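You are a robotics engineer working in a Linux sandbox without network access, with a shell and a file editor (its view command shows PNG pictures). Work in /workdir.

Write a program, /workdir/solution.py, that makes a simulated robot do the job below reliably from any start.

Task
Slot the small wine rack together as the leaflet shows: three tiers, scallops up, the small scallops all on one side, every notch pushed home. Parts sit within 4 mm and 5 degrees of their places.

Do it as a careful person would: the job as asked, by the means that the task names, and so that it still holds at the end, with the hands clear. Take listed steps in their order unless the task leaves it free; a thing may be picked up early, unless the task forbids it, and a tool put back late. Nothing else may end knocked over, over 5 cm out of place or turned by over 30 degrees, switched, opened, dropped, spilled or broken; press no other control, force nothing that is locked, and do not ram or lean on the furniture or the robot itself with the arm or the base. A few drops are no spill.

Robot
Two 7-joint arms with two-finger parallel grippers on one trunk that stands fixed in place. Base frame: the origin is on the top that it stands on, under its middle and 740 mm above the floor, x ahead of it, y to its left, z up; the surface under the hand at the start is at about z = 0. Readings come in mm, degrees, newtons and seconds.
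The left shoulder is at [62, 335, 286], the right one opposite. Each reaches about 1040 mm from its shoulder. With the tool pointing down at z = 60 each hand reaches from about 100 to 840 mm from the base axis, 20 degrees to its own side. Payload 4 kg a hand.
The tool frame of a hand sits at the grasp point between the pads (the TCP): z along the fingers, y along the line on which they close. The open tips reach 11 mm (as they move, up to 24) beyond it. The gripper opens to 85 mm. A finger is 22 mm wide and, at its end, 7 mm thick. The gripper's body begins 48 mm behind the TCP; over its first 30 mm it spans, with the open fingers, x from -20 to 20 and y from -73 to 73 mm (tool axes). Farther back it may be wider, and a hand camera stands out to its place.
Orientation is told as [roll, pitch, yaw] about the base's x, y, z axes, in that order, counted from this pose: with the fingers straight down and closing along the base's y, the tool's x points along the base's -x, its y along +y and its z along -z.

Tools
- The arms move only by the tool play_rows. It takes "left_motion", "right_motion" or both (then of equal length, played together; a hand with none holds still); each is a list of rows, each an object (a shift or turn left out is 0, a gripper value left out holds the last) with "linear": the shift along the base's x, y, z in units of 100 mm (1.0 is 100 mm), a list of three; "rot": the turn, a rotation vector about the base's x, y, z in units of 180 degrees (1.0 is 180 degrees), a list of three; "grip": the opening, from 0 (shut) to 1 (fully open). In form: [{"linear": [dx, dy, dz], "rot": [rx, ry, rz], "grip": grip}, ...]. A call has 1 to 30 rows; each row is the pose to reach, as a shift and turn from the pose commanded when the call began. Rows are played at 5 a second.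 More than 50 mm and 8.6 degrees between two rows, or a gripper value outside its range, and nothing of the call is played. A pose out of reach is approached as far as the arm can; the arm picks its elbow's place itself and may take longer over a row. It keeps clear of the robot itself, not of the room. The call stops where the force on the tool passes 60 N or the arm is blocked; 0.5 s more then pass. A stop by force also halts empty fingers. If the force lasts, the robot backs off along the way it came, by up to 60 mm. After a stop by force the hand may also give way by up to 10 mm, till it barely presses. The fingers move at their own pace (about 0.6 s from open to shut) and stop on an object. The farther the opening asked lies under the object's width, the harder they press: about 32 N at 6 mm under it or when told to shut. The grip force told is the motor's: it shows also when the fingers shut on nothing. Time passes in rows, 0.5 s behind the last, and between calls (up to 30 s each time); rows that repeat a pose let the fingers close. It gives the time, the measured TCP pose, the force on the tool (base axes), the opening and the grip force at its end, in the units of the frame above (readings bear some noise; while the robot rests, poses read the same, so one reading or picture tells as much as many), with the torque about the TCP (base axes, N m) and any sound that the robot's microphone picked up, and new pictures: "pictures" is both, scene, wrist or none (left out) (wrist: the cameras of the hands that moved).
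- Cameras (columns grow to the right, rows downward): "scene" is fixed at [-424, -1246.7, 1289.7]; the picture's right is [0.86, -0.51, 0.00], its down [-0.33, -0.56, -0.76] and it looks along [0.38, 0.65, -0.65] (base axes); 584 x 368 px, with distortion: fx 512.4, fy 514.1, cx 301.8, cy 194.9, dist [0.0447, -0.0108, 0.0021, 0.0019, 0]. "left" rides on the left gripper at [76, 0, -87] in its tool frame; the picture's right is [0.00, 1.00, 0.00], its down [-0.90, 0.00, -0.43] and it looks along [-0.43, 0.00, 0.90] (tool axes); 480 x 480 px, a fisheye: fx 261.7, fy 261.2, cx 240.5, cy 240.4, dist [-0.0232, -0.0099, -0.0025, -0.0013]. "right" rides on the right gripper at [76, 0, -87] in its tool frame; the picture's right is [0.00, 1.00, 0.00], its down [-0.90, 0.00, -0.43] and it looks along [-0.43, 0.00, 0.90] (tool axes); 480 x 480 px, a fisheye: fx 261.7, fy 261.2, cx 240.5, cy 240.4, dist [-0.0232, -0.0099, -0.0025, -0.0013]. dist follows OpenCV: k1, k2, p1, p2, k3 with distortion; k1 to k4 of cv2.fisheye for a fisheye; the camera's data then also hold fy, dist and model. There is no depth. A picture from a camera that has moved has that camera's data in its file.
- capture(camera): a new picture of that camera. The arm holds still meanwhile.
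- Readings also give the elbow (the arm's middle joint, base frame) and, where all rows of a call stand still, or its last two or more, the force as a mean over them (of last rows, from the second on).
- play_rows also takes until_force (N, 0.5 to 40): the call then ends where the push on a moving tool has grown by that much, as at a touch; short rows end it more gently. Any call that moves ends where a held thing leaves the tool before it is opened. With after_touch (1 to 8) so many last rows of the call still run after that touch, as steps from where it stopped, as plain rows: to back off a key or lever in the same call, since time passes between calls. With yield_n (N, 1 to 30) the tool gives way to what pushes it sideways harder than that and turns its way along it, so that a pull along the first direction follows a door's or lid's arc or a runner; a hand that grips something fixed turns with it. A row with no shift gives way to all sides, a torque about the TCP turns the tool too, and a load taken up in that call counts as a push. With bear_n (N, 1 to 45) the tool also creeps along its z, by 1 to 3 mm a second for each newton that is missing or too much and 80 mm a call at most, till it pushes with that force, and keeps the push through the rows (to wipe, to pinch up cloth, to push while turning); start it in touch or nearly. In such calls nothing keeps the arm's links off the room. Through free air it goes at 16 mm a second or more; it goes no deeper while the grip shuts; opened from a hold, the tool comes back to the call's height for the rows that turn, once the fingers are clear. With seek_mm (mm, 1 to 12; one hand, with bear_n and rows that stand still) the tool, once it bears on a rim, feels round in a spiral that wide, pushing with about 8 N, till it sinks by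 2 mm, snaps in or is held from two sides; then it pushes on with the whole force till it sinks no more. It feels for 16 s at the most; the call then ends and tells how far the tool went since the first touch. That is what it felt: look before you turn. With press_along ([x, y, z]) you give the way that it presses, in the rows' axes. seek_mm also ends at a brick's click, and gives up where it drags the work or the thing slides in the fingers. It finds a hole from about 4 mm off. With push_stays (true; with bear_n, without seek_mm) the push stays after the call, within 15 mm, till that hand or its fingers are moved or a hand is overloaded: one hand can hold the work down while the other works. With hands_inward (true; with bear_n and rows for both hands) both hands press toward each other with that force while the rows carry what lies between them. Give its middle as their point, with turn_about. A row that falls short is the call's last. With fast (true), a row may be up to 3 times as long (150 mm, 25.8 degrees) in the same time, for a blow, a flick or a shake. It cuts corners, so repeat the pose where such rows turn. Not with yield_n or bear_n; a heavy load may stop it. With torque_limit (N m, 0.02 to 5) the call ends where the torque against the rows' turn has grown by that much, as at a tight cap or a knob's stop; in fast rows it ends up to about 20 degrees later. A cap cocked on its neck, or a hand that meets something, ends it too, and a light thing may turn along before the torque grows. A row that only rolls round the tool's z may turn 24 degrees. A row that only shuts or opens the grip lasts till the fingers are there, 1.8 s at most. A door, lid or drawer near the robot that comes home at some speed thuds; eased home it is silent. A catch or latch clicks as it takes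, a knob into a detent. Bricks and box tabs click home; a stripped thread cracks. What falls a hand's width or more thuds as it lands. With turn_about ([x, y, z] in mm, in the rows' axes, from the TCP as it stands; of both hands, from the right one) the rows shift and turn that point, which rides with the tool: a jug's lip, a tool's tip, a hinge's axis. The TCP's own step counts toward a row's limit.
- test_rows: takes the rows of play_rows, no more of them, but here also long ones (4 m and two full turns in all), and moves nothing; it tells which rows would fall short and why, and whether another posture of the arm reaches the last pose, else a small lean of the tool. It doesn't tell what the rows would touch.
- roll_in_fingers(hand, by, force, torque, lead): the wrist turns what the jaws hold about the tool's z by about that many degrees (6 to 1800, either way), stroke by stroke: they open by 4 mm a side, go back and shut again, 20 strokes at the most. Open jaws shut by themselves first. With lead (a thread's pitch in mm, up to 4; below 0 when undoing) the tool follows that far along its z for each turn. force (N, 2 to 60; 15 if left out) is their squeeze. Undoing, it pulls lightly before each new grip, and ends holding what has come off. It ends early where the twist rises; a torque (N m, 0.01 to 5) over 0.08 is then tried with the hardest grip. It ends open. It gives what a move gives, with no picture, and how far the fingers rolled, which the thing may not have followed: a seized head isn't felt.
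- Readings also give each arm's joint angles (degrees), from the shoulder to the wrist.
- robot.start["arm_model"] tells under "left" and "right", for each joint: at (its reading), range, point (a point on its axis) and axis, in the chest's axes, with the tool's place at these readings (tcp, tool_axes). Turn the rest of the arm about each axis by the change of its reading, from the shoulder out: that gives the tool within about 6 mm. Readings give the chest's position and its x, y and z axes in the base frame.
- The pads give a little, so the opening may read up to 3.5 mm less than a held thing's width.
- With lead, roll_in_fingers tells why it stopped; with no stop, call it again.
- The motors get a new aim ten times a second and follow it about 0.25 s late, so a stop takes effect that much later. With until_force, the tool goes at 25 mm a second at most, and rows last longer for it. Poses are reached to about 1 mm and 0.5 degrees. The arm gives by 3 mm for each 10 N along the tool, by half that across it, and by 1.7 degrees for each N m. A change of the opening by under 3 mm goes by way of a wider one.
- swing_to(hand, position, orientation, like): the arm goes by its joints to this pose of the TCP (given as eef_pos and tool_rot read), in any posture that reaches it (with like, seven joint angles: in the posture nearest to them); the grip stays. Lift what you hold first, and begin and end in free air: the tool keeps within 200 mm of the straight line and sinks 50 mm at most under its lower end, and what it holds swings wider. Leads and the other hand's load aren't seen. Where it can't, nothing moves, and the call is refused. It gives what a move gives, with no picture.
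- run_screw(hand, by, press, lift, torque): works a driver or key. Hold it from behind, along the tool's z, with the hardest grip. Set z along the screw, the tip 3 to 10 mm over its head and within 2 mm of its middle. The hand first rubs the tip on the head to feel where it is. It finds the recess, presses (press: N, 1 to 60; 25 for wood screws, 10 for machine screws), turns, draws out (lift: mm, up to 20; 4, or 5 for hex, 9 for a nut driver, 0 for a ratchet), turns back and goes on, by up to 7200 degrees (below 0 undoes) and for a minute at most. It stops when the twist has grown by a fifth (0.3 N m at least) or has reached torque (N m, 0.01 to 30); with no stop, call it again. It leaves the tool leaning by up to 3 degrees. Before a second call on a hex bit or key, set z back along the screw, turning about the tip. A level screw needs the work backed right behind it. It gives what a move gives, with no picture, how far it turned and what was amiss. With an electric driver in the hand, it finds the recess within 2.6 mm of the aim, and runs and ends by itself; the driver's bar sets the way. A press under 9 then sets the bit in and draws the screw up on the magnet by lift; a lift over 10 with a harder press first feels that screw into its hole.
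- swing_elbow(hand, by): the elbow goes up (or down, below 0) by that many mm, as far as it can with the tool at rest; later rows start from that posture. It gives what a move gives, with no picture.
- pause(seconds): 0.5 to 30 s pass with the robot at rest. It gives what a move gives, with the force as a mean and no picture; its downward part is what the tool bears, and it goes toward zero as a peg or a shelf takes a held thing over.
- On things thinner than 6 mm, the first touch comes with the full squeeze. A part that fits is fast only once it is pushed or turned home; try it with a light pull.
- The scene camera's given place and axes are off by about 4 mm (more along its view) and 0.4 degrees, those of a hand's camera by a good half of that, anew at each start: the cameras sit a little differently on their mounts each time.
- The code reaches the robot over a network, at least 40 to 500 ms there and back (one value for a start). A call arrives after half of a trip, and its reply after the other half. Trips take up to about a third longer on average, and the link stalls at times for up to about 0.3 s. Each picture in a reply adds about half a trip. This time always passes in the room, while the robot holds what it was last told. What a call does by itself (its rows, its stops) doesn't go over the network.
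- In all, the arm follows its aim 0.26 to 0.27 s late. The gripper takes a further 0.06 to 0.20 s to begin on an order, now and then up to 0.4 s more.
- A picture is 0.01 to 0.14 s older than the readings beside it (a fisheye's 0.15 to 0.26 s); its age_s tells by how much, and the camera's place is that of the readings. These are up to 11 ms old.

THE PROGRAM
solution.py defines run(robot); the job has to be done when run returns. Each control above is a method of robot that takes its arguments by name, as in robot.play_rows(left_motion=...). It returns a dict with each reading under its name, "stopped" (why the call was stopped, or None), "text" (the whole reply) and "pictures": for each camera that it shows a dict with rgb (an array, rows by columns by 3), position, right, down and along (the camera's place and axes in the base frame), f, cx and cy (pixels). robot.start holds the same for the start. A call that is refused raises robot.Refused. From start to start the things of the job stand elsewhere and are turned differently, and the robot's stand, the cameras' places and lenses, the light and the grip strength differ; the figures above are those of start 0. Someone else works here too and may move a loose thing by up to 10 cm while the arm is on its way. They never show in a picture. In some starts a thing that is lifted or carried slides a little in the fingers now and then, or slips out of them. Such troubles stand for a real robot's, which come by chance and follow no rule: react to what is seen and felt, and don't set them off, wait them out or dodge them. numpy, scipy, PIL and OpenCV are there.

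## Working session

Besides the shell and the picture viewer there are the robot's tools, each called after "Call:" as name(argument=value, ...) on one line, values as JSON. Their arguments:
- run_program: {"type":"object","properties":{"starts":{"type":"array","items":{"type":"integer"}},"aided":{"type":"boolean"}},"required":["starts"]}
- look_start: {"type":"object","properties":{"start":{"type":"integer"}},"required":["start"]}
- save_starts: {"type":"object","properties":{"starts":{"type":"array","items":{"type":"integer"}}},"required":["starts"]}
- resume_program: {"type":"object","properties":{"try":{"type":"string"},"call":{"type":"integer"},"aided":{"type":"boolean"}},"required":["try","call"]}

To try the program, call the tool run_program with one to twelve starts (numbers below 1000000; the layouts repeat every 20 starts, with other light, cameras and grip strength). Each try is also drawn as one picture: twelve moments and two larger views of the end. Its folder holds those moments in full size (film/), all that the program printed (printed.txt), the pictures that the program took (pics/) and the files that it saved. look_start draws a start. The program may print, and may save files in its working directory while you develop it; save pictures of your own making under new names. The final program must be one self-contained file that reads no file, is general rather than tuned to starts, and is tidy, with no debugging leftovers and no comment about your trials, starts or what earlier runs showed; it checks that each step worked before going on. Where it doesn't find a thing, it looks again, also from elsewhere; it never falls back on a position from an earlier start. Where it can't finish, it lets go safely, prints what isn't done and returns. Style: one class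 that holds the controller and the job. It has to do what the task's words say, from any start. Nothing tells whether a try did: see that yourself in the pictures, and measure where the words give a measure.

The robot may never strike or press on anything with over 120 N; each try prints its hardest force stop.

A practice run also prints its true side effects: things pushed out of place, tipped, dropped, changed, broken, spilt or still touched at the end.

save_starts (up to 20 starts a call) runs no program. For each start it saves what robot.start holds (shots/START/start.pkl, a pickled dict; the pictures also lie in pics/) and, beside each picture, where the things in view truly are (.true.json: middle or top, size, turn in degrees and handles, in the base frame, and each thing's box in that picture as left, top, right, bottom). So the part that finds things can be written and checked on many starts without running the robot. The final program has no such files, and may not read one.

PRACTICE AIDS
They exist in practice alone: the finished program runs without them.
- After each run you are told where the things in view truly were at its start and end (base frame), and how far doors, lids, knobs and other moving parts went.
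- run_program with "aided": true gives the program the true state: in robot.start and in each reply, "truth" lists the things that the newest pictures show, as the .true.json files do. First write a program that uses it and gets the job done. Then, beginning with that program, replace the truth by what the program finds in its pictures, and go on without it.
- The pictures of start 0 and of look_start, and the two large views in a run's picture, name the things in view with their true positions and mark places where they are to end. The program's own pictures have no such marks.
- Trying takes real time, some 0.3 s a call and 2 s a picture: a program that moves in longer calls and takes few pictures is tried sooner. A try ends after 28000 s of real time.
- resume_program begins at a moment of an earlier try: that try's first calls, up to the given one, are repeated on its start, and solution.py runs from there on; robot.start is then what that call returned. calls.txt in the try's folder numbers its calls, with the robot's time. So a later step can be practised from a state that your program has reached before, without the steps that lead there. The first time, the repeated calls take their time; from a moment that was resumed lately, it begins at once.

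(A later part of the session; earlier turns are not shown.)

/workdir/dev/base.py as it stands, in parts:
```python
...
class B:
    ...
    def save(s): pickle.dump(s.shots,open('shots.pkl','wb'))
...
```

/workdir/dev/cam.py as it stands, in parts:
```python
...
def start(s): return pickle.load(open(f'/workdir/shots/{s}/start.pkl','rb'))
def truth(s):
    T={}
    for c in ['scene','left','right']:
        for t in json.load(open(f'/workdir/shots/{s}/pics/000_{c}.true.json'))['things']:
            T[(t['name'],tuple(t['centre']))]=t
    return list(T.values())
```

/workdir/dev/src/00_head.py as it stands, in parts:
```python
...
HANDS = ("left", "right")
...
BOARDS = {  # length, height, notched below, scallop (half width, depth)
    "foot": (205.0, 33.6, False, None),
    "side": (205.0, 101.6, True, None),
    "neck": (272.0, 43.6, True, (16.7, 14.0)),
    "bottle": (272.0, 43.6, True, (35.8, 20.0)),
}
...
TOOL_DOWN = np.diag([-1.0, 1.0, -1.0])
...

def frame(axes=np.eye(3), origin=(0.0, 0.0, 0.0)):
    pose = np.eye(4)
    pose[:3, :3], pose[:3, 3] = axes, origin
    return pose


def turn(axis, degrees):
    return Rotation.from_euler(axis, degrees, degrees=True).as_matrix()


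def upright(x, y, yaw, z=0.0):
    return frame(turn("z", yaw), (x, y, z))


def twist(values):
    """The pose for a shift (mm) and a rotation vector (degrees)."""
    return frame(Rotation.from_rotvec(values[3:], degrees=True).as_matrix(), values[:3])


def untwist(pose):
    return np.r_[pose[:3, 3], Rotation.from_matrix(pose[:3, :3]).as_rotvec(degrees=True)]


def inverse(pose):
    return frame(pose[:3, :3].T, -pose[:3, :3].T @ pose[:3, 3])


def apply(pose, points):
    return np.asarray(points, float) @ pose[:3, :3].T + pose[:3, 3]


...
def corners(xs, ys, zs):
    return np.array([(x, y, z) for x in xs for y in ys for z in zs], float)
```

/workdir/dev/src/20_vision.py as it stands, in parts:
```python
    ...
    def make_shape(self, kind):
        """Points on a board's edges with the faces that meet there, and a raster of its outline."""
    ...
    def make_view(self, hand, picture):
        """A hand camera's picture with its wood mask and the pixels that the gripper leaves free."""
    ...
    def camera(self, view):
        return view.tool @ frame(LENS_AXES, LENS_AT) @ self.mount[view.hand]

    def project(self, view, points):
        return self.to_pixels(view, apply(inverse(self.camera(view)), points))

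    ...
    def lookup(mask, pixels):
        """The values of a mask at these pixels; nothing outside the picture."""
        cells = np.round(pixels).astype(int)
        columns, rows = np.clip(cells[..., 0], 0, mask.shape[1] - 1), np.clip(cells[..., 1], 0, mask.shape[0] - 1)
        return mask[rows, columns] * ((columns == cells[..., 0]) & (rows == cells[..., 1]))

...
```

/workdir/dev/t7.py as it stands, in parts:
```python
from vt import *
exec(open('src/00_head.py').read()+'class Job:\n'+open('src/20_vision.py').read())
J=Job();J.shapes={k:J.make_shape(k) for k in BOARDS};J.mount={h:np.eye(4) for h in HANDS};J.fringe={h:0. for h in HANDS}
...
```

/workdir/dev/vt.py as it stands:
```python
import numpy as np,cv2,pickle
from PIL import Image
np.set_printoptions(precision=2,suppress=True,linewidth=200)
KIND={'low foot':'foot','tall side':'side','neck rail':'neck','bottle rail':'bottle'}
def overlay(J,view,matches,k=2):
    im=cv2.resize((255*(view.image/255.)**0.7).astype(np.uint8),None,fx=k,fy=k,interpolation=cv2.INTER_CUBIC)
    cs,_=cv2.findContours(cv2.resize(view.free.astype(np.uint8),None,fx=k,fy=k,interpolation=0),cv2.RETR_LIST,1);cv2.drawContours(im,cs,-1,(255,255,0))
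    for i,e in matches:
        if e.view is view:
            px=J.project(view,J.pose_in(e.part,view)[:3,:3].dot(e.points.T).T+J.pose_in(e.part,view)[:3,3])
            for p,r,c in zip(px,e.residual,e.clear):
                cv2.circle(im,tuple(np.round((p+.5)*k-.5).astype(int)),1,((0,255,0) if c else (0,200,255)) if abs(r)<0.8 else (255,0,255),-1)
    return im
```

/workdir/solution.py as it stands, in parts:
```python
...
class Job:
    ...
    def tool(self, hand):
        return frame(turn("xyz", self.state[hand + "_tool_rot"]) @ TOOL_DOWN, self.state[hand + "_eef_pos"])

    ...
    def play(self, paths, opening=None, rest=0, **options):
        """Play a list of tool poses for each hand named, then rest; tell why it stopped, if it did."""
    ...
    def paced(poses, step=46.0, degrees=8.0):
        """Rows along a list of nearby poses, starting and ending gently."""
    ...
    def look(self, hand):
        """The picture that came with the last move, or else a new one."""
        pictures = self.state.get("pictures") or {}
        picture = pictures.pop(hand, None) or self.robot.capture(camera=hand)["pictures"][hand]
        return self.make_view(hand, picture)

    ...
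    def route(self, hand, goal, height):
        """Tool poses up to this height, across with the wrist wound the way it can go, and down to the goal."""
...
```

```bash
cd /workdir/dev; cat > src/30_survey.py <<'E'
    # ------------------------------------------------------------------ finding things

    def table_reach(self, view):
        """How far to the left this view shows the table, and whether it shows the table's edge there."""
        eye = self.camera(view)[:3, 3]
        xs, ys = np.arange(140.0, 640.0, 8.0), np.arange(eye[1] - 40, eye[1] + 480, 3.0)
        pixels = self.project(view, corners(xs, ys, (0,))).reshape(len(xs), len(ys), 2)
        plain = view.free & ~(cv2.dilate(np.uint8(view.wood), np.ones((5, 5), np.uint8)) > 0)
        light, usable = np.log(self.lookup(view.light, pixels) + 0.02), self.lookup(plain, pixels)
        usable = usable[:, 4:] & usable[:, :-4]
        rows = usable.sum(axis=0)
        drop = (np.clip(light[:, :-4] - light[:, 4:], -0.2, 0.2) * usable).sum(axis=0) / np.maximum(rows, 20)
        edges = np.flatnonzero((drop > 0.1) & (rows >= 8))
        if len(edges):
            return ys[edges[0] + drop[edges[0]:edges[0] + 5].argmax() + 2], True
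        seen = np.flatnonzero(rows >= 20)
        return (ys[seen[-1]] if len(seen) else eye[1]), False

E
cat > off.py <<'E'
from vt import *
import cam,glob
SRC=sorted(glob.glob('/workdir/dev/src/*.py'))
def source():
    return open(SRC[0]).read()+'class Job:\n'+''.join(open(f).read() for f in SRC[1:])
exec(source())
def blank(state=None):
    J=Job.__new__(Job);J.shapes={k:J.make_shape(k) for k in BOARDS};J.mount={h:np.eye(4) for h in HANDS};J.fringe={h:-.4 for h in HANDS};J.state=state
    return J
E
cat > t8.py <<'E'
from off import *
for s in range(20):
    d=cam.start(s);J=blank(d);v=J.make_view('left',d['pictures']['left'])
    T=[t for t in cam.truth(s) if t['name']!='leaflet']
    ext=[t['centre'][1]+k*abs(np.sin(np.radians(t['yaw'])))*t['size'][0]/2+9*k for t in T for k in(1,-1)]
    print(s,d['left_eef_pos'][1],J.table_reach(v),round(max(ext)),round(min(ext)))
E
python3 t8.py
```

```text
0 373.7 (np.float64(540.7), True) 484 -526
1 450.3 (np.float64(689.3), True) 622 -385
2 93.3 (np.float64(545.3), True) 423 -525
3 550.9 (np.float64(699.9), True) 632 -394
4 395.0 (np.float64(694.0), True) 652 -372
5 462.9 (np.float64(689.9), True) 597 -426
6 17.6 (np.float64(445.6), True) 389 -610
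7 86.6 (np.float64(490.6), True) 447 -630
8 154.4 (np.float64(540.4), True) 533 -514
9 297.0 (np.float64(590.0), True) 570 -511
10 148.5 (np.float64(486.5), True) 470 -570
11 381.3 (np.float64(590.3), True) 542 -493
12 40.0 (np.float64(507.0), False) 587 -477
13 619.0 (np.float64(696.0), True) 691 -389
14 557.4 (np.float64(799.4), True) 783 -266
15 440.0 (np.float64(595.0), True) 517 -461
16 573.8 (np.float64(797.8), True) 745 -231
17 258.6 (np.float64(593.4676168434466), True) 532 -450
18 -33.6 (np.float64(433.2676168434466), False) 413 -616
19 476.9 (np.float64(691.9), True) 616 -377
```

```bash
cd /workdir/dev; df -h /workdir | tail -1; cat >> src/30_survey.py <<'E'
    def find_wall(self):
        """Move the left hand outward till it sees the table's left edge; a wall stands just beyond it."""
        views = [self.look("left")]
        reach, seen = self.table_reach(views[0])
        while not seen and len(views) < 5:
            goal = tool_pose(380, reach - 150, SURVEY_HEIGHT, 0)
            self.play({"left": self.paced(self.route("left", goal, SURVEY_HEIGHT))}, rest=2, pictures="wrist")
            views.append(self.look("left"))
            reach, seen = self.table_reach(views[-1])
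        self.table_left = reach
        return views

    def sweep(self, stations):
        """Take both hands along the table, side by side, and look down at each station (x, step, yaw)."""
        views = []
        for x, step, yaw in stations:
            left = self.table_left - 150 - SURVEY_STEP * step
            goals = tool_pose(x, left, SURVEY_HEIGHT, yaw), tool_pose(x, left - 4 * SURVEY_STEP, SURVEY_HEIGHT, yaw)
            self.play({hand: self.paced(self.route(hand, goal, SURVEY_HEIGHT)) for hand, goal in zip(HANDS, goals)},
                      rest=2, pictures="wrist")
            views += [self.look(hand) for hand in HANDS]
        return views

E
python3 - <<'E'
t=open('src/00_head.py').read()
t=t.replace('''

def frame(''','''SURVEY_HEIGHT, SURVEY_STEP = 300.0, 118.0


def frame(''',1).replace('''def twist(''','''def tool_pose(x, y, z, yaw, tilt=0.0):
    """The tool pointing down, then tilted about the line on which its fingers close."""
    return frame(turn("z", yaw) @ TOOL_DOWN @ turn("y", -tilt), (x, y, z))


def twist(''',1)
open('src/00_head.py','w').write(t)
E
cat > rec.py <<'E'


class Recorder:
    def __init__(self, robot):
        self.robot, self.Refused, self.start, self.log = robot, robot.Refused, robot.start, []
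        self.keep("start", {}, robot.start)

    def keep(self, name, kw, r):
        c = {k: v for k, v in r.items() if k != "pictures"}
        c["pictures"] = {h: {a: (cv2.imencode(".png", b)[1] if a == "rgb" else b) for a, b in p.items()} for h, p in (r.get("pictures") or {}).items()}
        self.log.append((name, kw, c))

    def __getattr__(self, name):
        def call(**kw):
            r = getattr(self.robot, name)(**kw)
            self.keep(name, kw, r)
            return r
        return call


plain_run = run


def run(robot):
    import pickle
    recorder = Recorder(robot)
    try:
        plain_run(recorder)
    finally:
        pickle.dump(recorder.log, open("log.pkl", "wb"))
E
cat > e4.py <<'E'
    def __init__(self, robot):
        self.robot=robot; self.state=dict(robot.start); self.state['pictures']=dict(robot.start['pictures'])
        self.shapes={k:self.make_shape(k) for k in BOARDS};self.mount={h:np.eye(4) for h in HANDS};self.fringe={h:-.4 for h in HANDS}
    def work(self):
        np.set_printoptions(precision=2,suppress=True,linewidth=200)
        V=[self.look('right')]+self.find_wall()
        V+=self.sweep([(280,1,-90)]+[(255,k,-180) for k in range(5)])
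        print(self.table_left,self.state['time'])
        if abs(self.robot.start['left_eef_pos'][1]-373.7)<.5:
            h='right';G=tool_pose(350,-100,170,-90)
            self.play({'left':self.paced(self.route('left',tool_pose(255,350,300,-180),300))})
            self.play({h:self.paced(self.route(h,G,300))},rest=1)
            def one(d,rest,tag):
                a=self.tool(h);self.play({h:[a@twist(np.array(d,float))]},rest=rest)
                print(tag,d,'moved',untwist(inverse(a)@self.tool(h)),'err',untwist(inverse(G)@self.tool(h)))
            for i in range(3): one([0]*6,0,'still')
            for k in(0,1,5):
                for sg in(1,1,1,-1,-1,-1): 
                    d=[0]*6;d[k]=sg*(.4 if k<3 else .15);one(d,1,'small')
            for i in range(4): one([0,0,6,0,0,0],1,'down')
            one([0]*6,0,'still')
def run(robot): Job(robot).work()
E
(cat src/00_head.py; echo 'class Job:'; cat src/[1-3]*.py e4.py rec.py) > ../solution.py; python3 -c "import sys;sys.path.insert(0,'..');import solution"
```

```text
/dev/vda        252G  1.5G   80G   2% /
```

Call:
run_program(starts=[0,1,2,4,5,6,7,8,9,10])

```text
start 0: the program ran to its end; ended at 50 s after 34 calls; force stops 0; side effects: none; picture: runs/006_start0/film.png
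truly, at the start (base frame, mm): low foot middle [270.0, 131.0, 17.0], turned -26.0 degrees; low foot middle [162.0, -197.0, 17.0], turned 14.0 degrees; neck rail middle [234.0, -40.0, 22.0], turned 29.0 degrees; bottle rail middle [383.0, 451.0, 22.0], turned 10.0 degrees; tall side middle [368.0, -307.0, 51.0], turned -1.0 degrees; tall side middle [342.0, -346.0, 51.0], turned 1.0 degrees; neck rail middle [265.0, 225.0, 22.0], turned 175.0 degrees; bottle rail middle [260.0, 273.0, 22.0], turned 0.0 degrees; tall side middle [325.0, -417.0, 51.0], turned -12.0 degrees; tall side middle [236.0, -515.0, 51.0], turned -1.0 degrees; neck rail middle [382.0, 326.0, 22.0], turned -2.0 degrees; bottle rail middle [372.0, 373.0, 22.0], turned 4.0 degrees; leaflet middle [527.0, 19.0, 133.0], turned -87.0 degrees
truly, at the end (base frame, mm): low foot middle [270.0, 131.0, 17.0], turned -26.0 degrees; low foot middle [162.0, -197.0, 17.0], turned 14.0 degrees; neck rail middle [234.0, -40.0, 22.0], turned 29.0 degrees; bottle rail middle [383.0, 451.0, 22.0], turned 10.0 degrees; tall side middle [368.0, -307.0, 51.0], turned -1.0 degrees; tall side middle [342.0, -346.0, 51.0], turned 1.0 degrees; neck rail middle [265.0, 225.0, 22.0], turned 175.0 degrees; bottle rail middle [260.0, 273.0, 22.0], turned 0.0 degrees; tall side middle [325.0, -417.0, 51.0], turned -12.0 degrees; tall side middle [236.0, -515.0, 51.0], turned -1.0 degrees; neck rail middle [382.0, 326.0, 22.0], turned -2.0 degrees; bottle rail middle [372.0, 373.0, 22.0], turned 4.0 degrees; leaflet middle [527.0, 19.0, 133.0], turned -87.0 degrees
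] err [-0.1 -0.6  0.6  0.  -0.1  0.2]
still [0, 0, 0, 0, 0, 0] moved [0. 0. 0. 0. 0. 0.] err [-0.1 -0.6  0.6  0.  -0.1  0.2]
still [0, 0, 0, 0, 0, 0] moved [0. 0. 0. 0. 0. 0.] err [-0.1 -0.6  0.6  0.  -0.1  0.2]
small [0.4, 0, 0, 0, 0, 0] moved [0. 0. 0. 0. 0. 0.] err [-0.1 -0.6  0.6  0.  -0.1  0.2]
small [0.4, 0, 0, 0, 0, 0] moved [0. 0. 0. 0. 0. 0.] err [-0.1 -0.6  0.6  0.  -0.1  0.2]
small [0.4, 0, 0, 0, 0, 0] moved [0.9 0.5 0.1 0.  0.  0. ] err [ 0.8 -0.1  0.7  0.  -0.1  0.2]
small [-0.4, 0, 0, 0, 0, 0] moved [-0.   0.  -0.1  0.   0.   0. ] err [ 0.8 -0.1  0.6  0.  -0.1  0.2]
small [-0.4, 0, 0, 0, 0, 0] moved [-0.9 -0.2  0.1  0.   0.   0. ] err [-0.1 -0.3  0.7  0.  -0.1  0.2]
small [-0.4, 0, 0, 0, 0, 0] moved [ 0.1 -0.  -0.   0.   0.   0. ] err [ 0.  -0.3  0.7  0.  -0.1  0.2]
small [0, 0.4, 0, 0, 0, 0] moved [-0.5  0.7 -1.2  0.   0.   0. ] err [-0.5  0.4 -0.5  0.  -0.1  0.2]
small [0, 0.4, 0, 0, 0, 0] moved [ 0.1 -0.1  0.1  0.   0.   0. ] err [-0.4  0.3 -0.4  0.  -0.1  0.2]
small [0, 0.4, 0, 0, 0, 0] moved [0.7 0.5 1.2 0.  0.  0. ] err [ 0.3  0.8  0.8  0.  -0.1  0.2]
small [0, -0.4, 0, 0, 0, 0] moved [-0.5 -0.4 -0.3  0.   0.   0. ] err [-0.2  0.4  0.5  0.  -0.1  0.2]
small [0, -0.4, 0, 0, 0, 0] moved [ 0.1  0.1 -0.   0.   0.   0. ] err [-0.1  0.5  0.5  0.  -0.1  0.2]
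small [0, -0.4, 0, 0, 0, 0] moved [-0.21 -1.4  -0.2   0.    0.    0.  ] err [-0.3 -0.9  0.3  0.  -0.1  0.2]
small [0, 0, 0, 0, 0, 0.15] moved [ 0.   0.1 -0.   0.   0.   0. ] err [-0.3 -0.8  0.3  0.  -0.1  0.2]
small [0, 0, 0, 0, 0, 0.15] moved [0. 0. 0. 0. 0. 0.] err [-0.3 -0.8  0.3  0.  -0.1  0.2]
small [0, 0, 0, 0, 0, 0.15] moved [0.  0.  0.1 0.  0.  0.5] err [-0.3 -0.8  0.4  0.  -0.1  0.7]
small [0, 0, 0, 0, 0, -0.15] moved [-0.   0.  -0.1  0.   0.   0. ] err [-0.3 -0.8  0.3  0.  -0.1  0.7]
small [0, 0, 0, 0, 0, -0.15] moved [ 0.   0.   0.1 -0.   0.  -0.5] err [-0.3 -0.8  0.4  0.  -0.1  0.2]
small [0, 0, 0, 0, 0, -0.15] moved [0. 0. 0. 0. 0. 0.] err [-0.3 -0.8  0.4  0.  -0.1  0.2]
down [0, 0, 6, 0, 0, 0] moved [ 0.01 -0.1   5.6   0.    0.    0.  ] err [-0.3 -0.9  6.   0.  -0.1  0.2]
down [0, 0, 6, 0, 0, 0] moved [-0.09  0.    6.2   0.   -0.1   0.  ] err [-0.4 -0.9 12.2  0.  -0.2  0.2]
down [0, 0, 6, 0, 0, 0] moved [ 0.52  0.5   5.3  -0.    0.1  -0.  ] err [ 0.1 -0.4 17.5  0.  -0.1  0.2]
down [0, 0, 6, 0, 0, 0] moved [ 0.01 -0.2   7.1   0.    0.    0.  ] err [ 0.1 -0.6 24.6  0.  -0.1  0.2]
still [0, 0, 0, 0, 0, 0] moved [-0.   0.  -0.2  0.   0.   0. ] err [ 0.1 -0.6 24.4  0.  -0.1  0.2]

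start 1: the program ran to its end; ended at 17 s after 6 calls; force stops 0; side effects: none; picture: runs/006_start1/film.png
truly, at the start (base frame, mm): low foot middle [358.0, 195.0, 17.0], turned -7.0 degrees; low foot middle [330.0, 29.0, 17.0], turned 30.0 degrees; neck rail middle [329.0, 274.0, 22.0], turned -11.0 degrees; bottle rail middle [320.0, 335.0, 22.0], turned 0.0 degrees; tall side middle [275.0, -163.0, 51.0], turned 1.0 degrees; tall side middle [302.0, -215.0, 51.0], turned 4.0 degrees; neck rail middle [248.0, 387.0, 22.0], turned -4.0 degrees; bottle rail middle [303.0, 432.0, 22.0], turned 0.0 degrees; tall side middle [353.0, -265.0, 51.0], turned -3.0 degrees; tall side middle [407.0, -372.0, 51.0], turned -2.0 degrees; neck rail middle [390.0, 490.0, 22.0], turned 6.0 degrees; bottle rail middle [380.0, 604.0, 22.0], turned -176.0 degrees; leaflet middle [589.0, 162.0, 133.0], turned -87.0 degrees
truly, at the end (base frame, mm): low foot middle [358.0, 195.0, 17.0], turned -7.0 degrees; low foot middle [330.0, 29.0, 17.0], turned 30.0 degrees; neck rail middle [329.0, 274.0, 22.0], turned -11.0 degrees; bottle rail middle [320.0, 335.0, 22.0], turned 0.0 degrees; tall side middle [275.0, -163.0, 51.0], turned 1.0 degrees; tall side middle [302.0, -215.0, 51.0], turned 4.0 degrees; neck rail middle [248.0, 387.0, 22.0], turned -4.0 degrees; bottle rail middle [303.0, 432.0, 22.0], turned 0.0 degrees; tall side middle [353.0, -265.0, 51.0], turned -3.0 degrees; tall side middle [407.0, -372.0, 51.0], turned -2.0 degrees; neck rail middle [390.0, 490.0, 22.0], turned 6.0 degrees; bottle rail middle [380.0, 604.0, 22.0], turned -176.0 degrees; hanging loop middle [360.0, -620.0, 27.0], turned -90.0 degrees; candle sleeve middle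 [222.0, -654.0, 29.0], turned -90.0 degrees; candle sleeve middle [288.0, -687.0, 29.0], turned -90.0 degrees; leaflet middle [589.0, 162.0, 133.0], turned -87.0 degrees
689.3 16.6

start 2: the program ran to its end; ended at 25 s after 7 calls; force stops 0; side effects: none; picture: runs/006_start2/film.png
truly, at the start (base frame, mm): low foot middle [280.0, -20.0, 17.0], turned 140.0 degrees; low foot middle [284.0, -167.0, 17.0], turned -19.0 degrees; neck rail middle [239.0, 122.0, 22.0], turned -8.0 degrees; bottle rail middle [352.0, 183.0, 22.0], turned 0.0 degrees; tall side middle [343.0, -284.0, 51.0], turned 13.0 degrees; tall side middle [292.0, -364.0, 51.0], turned -4.0 degrees; neck rail middle [315.0, 241.0, 22.0], turned 1.0 degrees; bottle rail middle [326.0, 282.0, 22.0], turned 0.0 degrees; tall side middle [258.0, -417.0, 51.0], turned -3.0 degrees; tall side middle [382.0, -498.0, 51.0], turned -10.0 degrees; neck rail middle [321.0, 340.0, 22.0], turned 9.0 degrees; bottle rail middle [424.0, 414.0, 22.0], turned 0.0 degrees; leaflet middle [580.0, -111.0, 133.0], turned -95.0 degrees
truly, at the end (base frame, mm): low foot middle [280.0, -20.0, 17.0], turned 140.0 degrees; low foot middle [284.0, -167.0, 17.0], turned -19.0 degrees; neck rail middle [239.0, 122.0, 22.0], turned -8.0 degrees; bottle rail middle [352.0, 183.0, 22.0], turned 0.0 degrees; tall side middle [343.0, -284.0, 51.0], turned 13.0 degrees; tall side middle [292.0, -364.0, 51.0], turned -4.0 degrees; neck rail middle [315.0, 241.0, 22.0], turned 1.0 degrees; bottle rail middle [326.0, 282.0, 22.0], turned 0.0 degrees; tall side middle [258.0, -417.0, 51.0], turned -3.0 degrees; tall side middle [382.0, -498.0, 51.0], turned -10.0 degrees; neck rail middle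 [321.0, 340.0, 22.0], turned 9.0 degrees; bottle rail middle [424.0, 414.0, 22.0], turned 0.0 degrees; hanging loop middle [360.0, -770.0, 27.0], turned -90.0 degrees; candle sleeve middle [222.0, -804.0, 29.0], turned -90.0 degrees; leaflet middle [580.0, -111.0, 133.0], turned -95.0 degrees; candle sleeve middle [288.0, -837.0, 29.0], turned -90.0 degrees
545.3 24.7

start 4: the program ran to its end; ended at 17 s after 6 calls; force stops 0; side effects: none; picture: runs/006_start4/film.png
truly, at the start (base frame, mm): low foot middle [346.0, 60.0, 17.0], turned 177.0 degrees; low foot middle [350.0, -9.0, 17.0], turned 7.0 degrees; neck rail middle [320.0, 285.0, 22.0], turned 0.0 degrees; bottle rail middle [318.0, 330.0, 22.0], turned -2.0 degrees; tall side middle [262.0, -106.0, 51.0], turned -12.0 degrees; tall side middle [230.0, -190.0, 51.0], turned 17.0 degrees; neck rail middle [291.0, 407.0, 22.0], turned -2.0 degrees; bottle rail middle [290.0, 165.0, 22.0], turned 177.0 degrees; tall side middle [334.0, -268.0, 51.0], turned -4.0 degrees; tall side middle [245.0, -359.0, 51.0], turned 2.0 degrees; neck rail middle [360.0, 501.0, 22.0], turned -172.0 degrees; bottle rail middle [292.0, 619.0, 22.0], turned -10.0 degrees; leaflet middle [589.0, 24.0, 133.0], turned -84.0 degrees
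truly, at the end (base frame, mm): low foot middle [346.0, 60.0, 17.0], turned 177.0 degrees; low foot middle [350.0, -9.0, 17.0], turned 7.0 degrees; neck rail middle [320.0, 285.0, 22.0], turned 0.0 degrees; bottle rail middle [318.0, 330.0, 22.0], turned -2.0 degrees; tall side middle [262.0, -106.0, 51.0], turned -12.0 degrees; tall side middle [230.0, -190.0, 51.0], turned 17.0 degrees; neck rail middle [291.0, 407.0, 22.0], turned -2.0 degrees; bottle rail middle [290.0, 165.0, 22.0], turned 177.0 degrees; tall side middle [334.0, -268.0, 51.0], turned -4.0 degrees; tall side middle [245.0, -359.0, 51.0], turned 2.0 degrees; neck rail middle [360.0, 501.0, 22.0], turned -172.0 degrees; bottle rail middle [292.0, 619.0, 22.0], turned -10.0 degrees; hanging loop middle [360.0, -620.0, 27.0], turned -90.0 degrees; candle sleeve middle [222.0, -654.0, 29.0], turned -90.0 degrees; leaflet middle [589.0, 24.0, 133.0], turned -84.0 degrees; candle sleeve middle [288.0, -687.0, 29.0], turned -90.0 degrees
694.0 16.5

start 5: the program ran to its end; ended at 17 s after 6 calls; force stops 0; side effects: none; picture: runs/006_start5/film.png
truly, at the start (base frame, mm): low foot middle [323.0, 180.0, 17.0], turned 178.0 degrees; low foot middle [376.0, 99.0, 17.0], turned -1.0 degrees; neck rail middle [273.0, 257.0, 22.0], turned 17.0 degrees; bottle rail middle [320.0, 335.0, 22.0], turned 0.0 degrees; tall side middle [326.0, -28.0, 51.0], turned 20.0 degrees; tall side middle [277.0, -119.0, 51.0], turned -13.0 degrees; neck rail middle [298.0, 380.0, 22.0], turned -4.0 degrees; bottle rail middle [335.0, 429.0, 22.0], turned 2.0 degrees; tall side middle [272.0, -239.0, 51.0], turned 26.0 degrees; tall side middle [301.0, -369.0, 51.0], turned -28.0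 degrees; neck rail middle [409.0, 473.0, 22.0], turned 1.0 degrees; bottle rail middle [286.0, 557.0, 22.0], turned -167.0 degrees; leaflet middle [601.0, 193.0, 133.0], turned -91.0 degrees
truly, at the end (base frame, mm): low foot middle [323.0, 180.0, 17.0], turned 178.0 degrees; low foot middle [376.0, 99.0, 17.0], turned -1.0 degrees; neck rail middle [273.0, 257.0, 22.0], turned 17.0 degrees; bottle rail middle [320.0, 335.0, 22.0], turned 0.0 degrees; tall side middle [326.0, -28.0, 51.0], turned 20.0 degrees; tall side middle [277.0, -119.0, 51.0], turned -13.0 degrees; neck rail middle [298.0, 380.0, 22.0], turned -4.0 degrees; bottle rail middle [335.0, 429.0, 22.0], turned 2.0 degrees; tall side middle [272.0, -239.0, 51.0], turned 26.0 degrees; tall side middle [301.0, -369.0, 51.0], turned -28.0 degrees; neck rail middle [409.0, 473.0, 22.0], turned 1.0 degrees; bottle rail middle [286.0, 557.0, 22.0], turned -167.0 degrees; hanging loop middle [360.0, -620.0, 27.0], turned -90.0 degrees; candle sleeve middle [222.0, -654.0, 29.0], turned -90.0 degrees; candle sleeve middle [288.0, -687.0, 29.0], turned -90.0 degrees; candle sleeve middle [222.0, -720.0, 29.0], turned -90.0 degrees
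689.9 17.2

start 6: the program ran to its end; ended at 21 s after 7 calls; force stops 0; side effects: none; picture: runs/006_start6/film.png
truly, at the start (base frame, mm): low foot middle [245.0, -138.0, 17.0], turned 176.0 degrees; low foot middle [244.0, -249.0, 17.0], turned -9.0 degrees; neck rail middle [284.0, 27.0, 22.0], turned -3.0 degrees; bottle rail middle [359.0, 74.0, 22.0], turned 1.0 degrees; tall side middle [221.0, -386.0, 51.0], turned 0.0 degrees; tall side middle [355.0, -476.0, 51.0], turned -1.0 degrees; neck rail middle [313.0, 122.0, 22.0], turned 0.0 degrees; bottle rail middle [376.0, 179.0, 22.0], turned -7.0 degrees; tall side middle [326.0, -524.0, 51.0], turned -2.0 degrees; tall side middle [292.0, -594.0, 51.0], turned 4.0 degrees; neck rail middle [334.0, 238.0, 22.0], turned 2.0 degrees; bottle rail middle [349.0, 354.0, 22.0], turned 169.0 degrees; leaflet middle [583.0, -262.0, 133.0], turned -91.0 degrees
truly, at the end (base frame, mm): low foot middle [245.0, -138.0, 17.0], turned 176.0 degrees; low foot middle [244.0, -249.0, 17.0], turned -9.0 degrees; neck rail middle [284.0, 27.0, 22.0], turned -3.0 degrees; bottle rail middle [359.0, 74.0, 22.0], turned 1.0 degrees; tall side middle [221.0, -386.0, 51.0], turned 0.0 degrees; tall side middle [355.0, -476.0, 51.0], turned -1.0 degrees; neck rail middle [313.0, 122.0, 22.0], turned 0.0 degrees; bottle rail middle [376.0, 179.0, 22.0], turned -7.0 degrees; tall side middle [326.0, -524.0, 51.0], turned -2.0 degrees; tall side middle [292.0, -594.0, 51.0], turned 4.0 degrees; neck rail middle [334.0, 238.0, 22.0], turned 2.0 degrees; bottle rail middle [349.0, 354.0, 22.0], turned 169.0 degrees; hanging loop middle [360.0, -870.0, 27.0], turned -90.0 degrees; candle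 sleeve middle [222.0, -904.0, 29.0], turned -90.0 degrees; leaflet middle [583.0, -262.0, 133.0], turned -91.0 degrees; candle sleeve middle [288.0, -937.0, 29.0], turned -90.0 degrees
445.6 21.0

start 7: the program ran to its end; ended at 22 s after 7 calls; force stops 0; side effects: none; picture: runs/006_start7/film.png
truly, at the start (base frame, mm): low foot middle [279.0, 3.0, 17.0], turned -172.0 degrees; low foot middle [322.0, -252.0, 17.0], turned -3.0 degrees; neck rail middle [246.0, -129.0, 22.0], turned 39.0 degrees; bottle rail middle [250.0, 140.0, 22.0], turned 2.0 degrees; tall side middle [257.0, -328.0, 51.0], turned -3.0 degrees; tall side middle [301.0, -375.0, 51.0], turned 2.0 degrees; neck rail middle [262.0, 201.0, 22.0], turned -5.0 degrees; bottle rail middle [300.0, 57.0, 22.0], turned -177.0 degrees; tall side middle [314.0, -455.0, 51.0], turned 2.0 degrees; tall side middle [272.0, -568.0, 51.0], turned 31.0 degrees; neck rail middle [314.0, 410.0, 22.0], turned 12.0 degrees; bottle rail middle [270.0, 295.0, 22.0], turned -2.0 degrees; leaflet middle [579.0, -179.0, 133.0], turned -92.0 degrees
truly, at the end (base frame, mm): low foot middle [279.0, 3.0, 17.0], turned -172.0 degrees; low foot middle [322.0, -252.0, 17.0], turned -3.0 degrees; neck rail middle [246.0, -129.0, 22.0], turned 39.0 degrees; bottle rail middle [250.0, 140.0, 22.0], turned 2.0 degrees; tall side middle [257.0, -328.0, 51.0], turned -3.0 degrees; tall side middle [301.0, -375.0, 51.0], turned 2.0 degrees; neck rail middle [262.0, 201.0, 22.0], turned -5.0 degrees; bottle rail middle [300.0, 57.0, 22.0], turned -177.0 degrees; tall side middle [314.0, -455.0, 51.0], turned 2.0 degrees; tall side middle [272.0, -568.0, 51.0], turned 31.0 degrees;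 neck rail middle [314.0, 410.0, 22.0], turned 12.0 degrees; bottle rail middle [270.0, 295.0, 22.0], turned -2.0 degrees; hanging loop middle [360.0, -820.0, 27.0], turned -90.0 degrees; candle sleeve middle [222.0, -854.0, 29.0], turned -90.0 degrees; leaflet middle [579.0, -179.0, 133.0], turned -92.0 degrees; candle sleeve middle [288.0, -887.0, 29.0], turned -90.0 degrees
490.6 21.6

start 8: the program ran to its end; ended at 26 s after 7 calls; force stops 0; side effects: none; picture: runs/006_start8/film.png
truly, at the start (base frame, mm): low foot middle [259.0, -40.0, 17.0], turned 42.0 degrees; low foot middle [215.0, -164.0, 17.0], turned 14.0 degrees; neck rail middle [335.0, 115.0, 22.0], turned 13.0 degrees; bottle rail middle [320.0, 185.0, 22.0], turned 0.0 degrees; tall side middle [337.0, -248.0, 51.0], turned -4.0 degrees; tall side middle [221.0, -328.0, 51.0], turned 19.0 degrees; neck rail middle [407.0, 238.0, 22.0], turned -2.0 degrees; bottle rail middle [335.0, 289.0, 22.0], turned 1.0 degrees; tall side middle [307.0, -421.0, 51.0], turned 5.0 degrees; tall side middle [233.0, -496.0, 51.0], turned 5.0 degrees; neck rail middle [339.0, 342.0, 22.0], turned -2.0 degrees; bottle rail middle [324.0, 458.0, 22.0], turned -151.0 degrees; leaflet middle [572.0, -158.0, 133.0], turned -93.0 degrees
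truly, at the end (base frame, mm): low foot middle [259.0, -40.0, 17.0], turned 42.0 degrees; low foot middle [215.0, -164.0, 17.0], turned 14.0 degrees; neck rail middle [335.0, 115.0, 22.0], turned 13.0 degrees; bottle rail middle [320.0, 185.0, 22.0], turned 0.0 degrees; tall side middle [337.0, -248.0, 51.0], turned -4.0 degrees; tall side middle [221.0, -328.0, 51.0], turned 19.0 degrees; neck rail middle [407.0, 238.0, 22.0], turned -2.0 degrees; bottle rail middle [335.0, 289.0, 22.0], turned 1.0 degrees; tall side middle [307.0, -421.0, 51.0], turned 5.0 degrees; tall side middle [233.0, -496.0, 51.0], turned 5.0 degrees; neck rail middle [339.0, 342.0, 22.0], turned -2.0 degrees; bottle rail middle [324.0, 458.0, 22.0], turned -151.0 degrees; hanging loop middle [360.0, -770.0, 27.0], turned -90.0 degrees; candle sleeve middle [222.0, -804.0, 29.0], turned -90.0 degrees; leaflet middle [572.0, -158.0, 133.0], turned -93.0 degrees; candle sleeve middle [288.0, -837.0, 29.0], turned -90.0 degrees
540.4 25.3

start 9: the program ran to its end; ended at 23 s after 7 calls; force stops 0; side effects: none; picture: runs/006_start9/film.png
truly, at the start (base frame, mm): low foot middle [311.0, 110.0, 17.0], turned -172.0 degrees; low foot middle [226.0, -49.0, 17.0], turned 110.0 degrees; neck rail middle [236.0, 186.0, 22.0], turned 173.0 degrees; bottle rail middle [297.0, 241.0, 22.0], turned -2.0 degrees; tall side middle [331.0, -212.0, 51.0], turned -19.0 degrees; tall side middle [291.0, -286.0, 51.0], turned 4.0 degrees; neck rail middle [412.0, 283.0, 22.0], turned -2.0 degrees; bottle rail middle [372.0, 353.0, 22.0], turned 1.0 degrees; tall side middle [272.0, -353.0, 51.0], turned 11.0 degrees; tall side middle [207.0, -460.0, 51.0], turned 24.0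 degrees; neck rail middle [341.0, 418.0, 22.0], turned 1.0 degrees; bottle rail middle [337.0, 519.0, 22.0], turned -18.0 degrees; leaflet middle [571.0, -33.0, 133.0], turned -90.0 degrees
truly, at the end (base frame, mm): low foot middle [311.0, 110.0, 17.0], turned -172.0 degrees; low foot middle [226.0, -49.0, 17.0], turned 110.0 degrees; neck rail middle [236.0, 186.0, 22.0], turned 173.0 degrees; bottle rail middle [297.0, 241.0, 22.0], turned -2.0 degrees; tall side middle [331.0, -212.0, 51.0], turned -19.0 degrees; tall side middle [291.0, -286.0, 51.0], turned 4.0 degrees; neck rail middle [412.0, 283.0, 22.0], turned -2.0 degrees; bottle rail middle [372.0, 353.0, 22.0], turned 1.0 degrees; tall side middle [272.0, -353.0, 51.0], turned 11.0 degrees; tall side middle [207.0, -460.0, 51.0], turned 24.0 degrees; neck rail middle [341.0, 418.0, 22.0], turned 1.0 degrees; bottle rail middle [337.0, 519.0, 22.0], turned -18.0 degrees; hanging loop middle [360.0, -720.0, 27.0], turned -90.0 degrees; candle sleeve middle [222.0, -754.0, 29.0], turned -90.0 degrees; leaflet middle [571.0, -33.0, 133.0], turned -90.0 degrees; candle sleeve middle [288.0, -787.0, 29.0], turned -90.0 degrees
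590.0 23.0

start 10: the program ran to its end; ended at 23 s after 7 calls; force stops 0; side effects: none; picture: runs/006_start10/film.png
truly, at the start (base frame, mm): low foot middle [383.0, -1.0, 17.0], turned 8.0 degrees; low foot middle [234.0, -169.0, 17.0], turned -31.0 degrees; neck rail middle [354.0, 88.0, 22.0], turned 0.0 degrees; bottle rail middle [265.0, 161.0, 22.0], turned -164.0 degrees; tall side middle [274.0, -361.0, 51.0], turned -2.0 degrees; tall side middle [252.0, -317.0, 51.0], turned 3.0 degrees; neck rail middle [357.0, 419.0, 22.0], turned 162.0 degrees; bottle rail middle [320.0, 235.0, 22.0], turned 0.0 degrees; tall side middle [357.0, -414.0, 51.0], turned -1.0 degrees; tall side middle [236.0, -559.0, 51.0], turned 1.0 degrees; neck rail middle [394.0, 285.0, 22.0], turned 7.0 degrees; bottle rail middle [330.0, 340.0, 22.0], turned -1.0 degrees; leaflet middle [619.0, -100.0, 133.0], turned -90.0 degrees
truly, at the end (base frame, mm): low foot middle [383.0, -1.0, 17.0], turned 8.0 degrees; low foot middle [234.0, -169.0, 17.0], turned -31.0 degrees; neck rail middle [354.0, 88.0, 22.0], turned 0.0 degrees; bottle rail middle [265.0, 161.0, 22.0], turned -164.0 degrees; tall side middle [274.0, -361.0, 51.0], turned -2.0 degrees; tall side middle [252.0, -317.0, 51.0], turned 3.0 degrees; neck rail middle [357.0, 419.0, 22.0], turned 162.0 degrees; bottle rail middle [320.0, 235.0, 22.0], turned 0.0 degrees; tall side middle [357.0, -414.0, 51.0], turned -1.0 degrees; tall side middle [236.0, -559.0, 51.0], turned 1.0 degrees; neck rail middle [394.0, 285.0, 22.0], turned 7.0 degrees; bottle rail middle [330.0, 340.0, 22.0], turned -1.0 degrees; hanging loop middle [360.0, -820.0, 27.0], turned -90.0 degrees; candle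 sleeve middle [222.0, -854.0, 29.0], turned -90.0 degrees; candle sleeve middle [288.0, -887.0, 29.0], turned -90.0 degrees; candle sleeve middle [222.0, -920.0, 29.0], turned -90.0 degrees
486.5 22.5
```

```bash
cd /workdir; cat runs/006_start0/printed.txt | cut -c1-200
```

```text
540.7 16.6
still [0, 0, 0, 0, 0, 0] moved [-0.   0.1 -0.2 -0.   0.1 -0. ] err [-0.1 -0.6  0.6  0.  -0.1  0.2]
still [0, 0, 0, 0, 0, 0] moved [0. 0. 0. 0. 0. 0.] err [-0.1 -0.6  0.6  0.  -0.1  0.2]
still [0, 0, 0, 0, 0, 0] moved [0. 0. 0. 0. 0. 0.] err [-0.1 -0.6  0.6  0.  -0.1  0.2]
small [0.4, 0, 0, 0, 0, 0] moved [0. 0. 0. 0. 0. 0.] err [-0.1 -0.6  0.6  0.  -0.1  0.2]
small [0.4, 0, 0, 0, 0, 0] moved [0. 0. 0. 0. 0. 0.] err [-0.1 -0.6  0.6  0.  -0.1  0.2]
small [0.4, 0, 0, 0, 0, 0] moved [0.9 0.5 0.1 0.  0.  0. ] err [ 0.8 -0.1  0.7  0.  -0.1  0.2]
small [-0.4, 0, 0, 0, 0, 0] moved [-0.   0.  -0.1  0.   0.   0. ] err [ 0.8 -0.1  0.6  0.  -0.1  0.2]
small [-0.4, 0, 0, 0, 0, 0] moved [-0.9 -0.2  0.1  0.   0.   0. ] err [-0.1 -0.3  0.7  0.  -0.1  0.2]
small [-0.4, 0, 0, 0, 0, 0] moved [ 0.1 -0.  -0.   0.   0.   0. ] err [ 0.  -0.3  0.7  0.  -0.1  0.2]
small [0, 0.4, 0, 0, 0, 0] moved [-0.5  0.7 -1.2  0.   0.   0. ] err [-0.5  0.4 -0.5  0.  -0.1  0.2]
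small [0, 0.4, 0, 0, 0, 0] moved [ 0.1 -0.1  0.1  0.   0.   0. ] err [-0.4  0.3 -0.4  0.  -0.1  0.2]
small [0, 0.4, 0, 0, 0, 0] moved [0.7 0.5 1.2 0.  0.  0. ] err [ 0.3  0.8  0.8  0.  -0.1  0.2]
small [0, -0.4, 0, 0, 0, 0] moved [-0.5 -0.4 -0.3  0.   0.   0. ] err [-0.2  0.4  0.5  0.  -0.1  0.2]
small [0, -0.4, 0, 0, 0, 0] moved [ 0.1  0.1 -0.   0.   0.   0. ] err [-0.1  0.5  0.5  0.  -0.1  0.2]
small [0, -0.4, 0, 0, 0, 0] moved [-0.21 -1.4  -0.2   0.    0.    0.  ] err [-0.3 -0.9  0.3  0.  -0.1  0.2]
small [0, 0, 0, 0, 0, 0.15] moved [ 0.   0.1 -0.   0.   0.   0. ] err [-0.3 -0.8  0.3  0.  -0.1  0.2]
small [0, 0, 0, 0, 0, 0.15] moved [0. 0. 0. 0. 0. 0.] err [-0.3 -0.8  0.3  0.  -0.1  0.2]
small [0, 0, 0, 0, 0, 0.15] moved [0.  0.  0.1 0.  0.  0.5] err [-0.3 -0.8  0.4  0.  -0.1  0.7]
small [0, 0, 0, 0, 0, -0.15] moved [-0.   0.  -0.1  0.   0.   0. ] err [-0.3 -0.8  0.3  0.  -0.1  0.7]
small [0, 0, 0, 0, 0, -0.15] moved [ 0.   0.   0.1 -0.   0.  -0.5] err [-0.3 -0.8  0.4  0.  -0.1  0.2]
small [0, 0, 0, 0, 0, -0.15] moved [0. 0. 0. 0. 0. 0.] err [-0.3 -0.8  0.4  0.  -0.1  0.2]
down [0, 0, 6, 0, 0, 0] moved [ 0.01 -0.1   5.6   0.    0.    0.  ] err [-0.3 -0.9  6.   0.  -0.1  0.2]
down [0, 0, 6, 0, 0, 0] moved [-0.09  0.    6.2   0.   -0.1   0.  ] err [-0.4 -0.9 12.2  0.  -0.2  0.2]
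down [0, 0, 6, 0, 0, 0] moved [ 0.52  0.5   5.3  -0.    0.1  -0.  ] err [ 0.1 -0.4 17.5  0.  -0.1  0.2]
down [0, 0, 6, 0, 0, 0] moved [ 0.01 -0.2   7.1   0.    0.    0.  ] err [ 0.1 -0.6 24.6  0.  -0.1  0.2]
still [0, 0, 0, 0, 0, 0] moved [-0.   0.  -0.2  0.   0.   0. ] err [ 0.1 -0.6 24.4  0.  -0.1  0.2]
```

```bash
cd /workdir/dev; cat >> off.py <<'E'
def load(path):
    L=pickle.load(open(path+'/log.pkl','rb'))
    for n,kw,c in L:
        for h,p in c['pictures'].items(): p['rgb']=cv2.imdecode(p['rgb'],1)
    return L
def survey_views(path,n=14):
    L=load(path);J=blank();V=[]
    for name,kw,c in L:
        if name!='capture': J.state=c
        for h in HANDS:
            if h in c['pictures']: V.append(J.make_view(h,c['pictures'][h]))
    return J,V
E
cat > t9.py <<'E'
from off import *
rows=[];leaf=[]
for s in(0,6,10):
    J,V=survey_views(f'../runs/006_start{s}')
    xs,ys=np.arange(700,0,-2.5),np.arange(700,-700,-2.5)
    out=[]
    for z in(17,80):
        G=corners(xs,ys,(z,)).reshape(len(xs),len(ys),3);n=0;w=0
        for v in V:
            px=J.project(v,G);n=n+J.lookup(v.free,px);w=w+J.lookup(v.wood,px)*1
        out.append(np.where(n>1,np.clip(255-(n-w)*70,0,255),30).astype(np.uint8))
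    v=V[-3];out.append(cv2.resize(np.clip(v.redness*500+60,0,255).astype(np.uint8),(280,280)));out.append(cv2.resize(v.wood.astype(np.uint8)*255,(280,280)))
    rows.append(np.hstack(out))
    t=[t for t in cam.truth(s) if t['name']=='leaflet'][0];X=upright(*t['centre'][:2],t['yaw']+90)
    us,ss=np.arange(230,-230,-1.),np.arange(310,-10,-1.);a=np.radians(27)
    G=apply(X,np.stack(np.broadcast_arrays(-96.5+ss[:,None]*np.sin(a),us[None],ss[:,None]*np.cos(a)),-1));acc=0;n=0
    for v in V:
        px=J.project(v,G);f=J.lookup(v.free,px);acc=acc+f*J.lookup(v.light,px);n=n+f
    im=np.clip(acc/np.maximum(n,1)*255,0,255).astype(np.uint8);im[10::20,10::20]=255;leaf.append(im)
Image.fromarray(np.vstack(rows+[np.hstack(leaf+[np.zeros((320,300),np.uint8)])])).save('../view/a.png')
E
python3 t9.py
```

```text
(no output)
```

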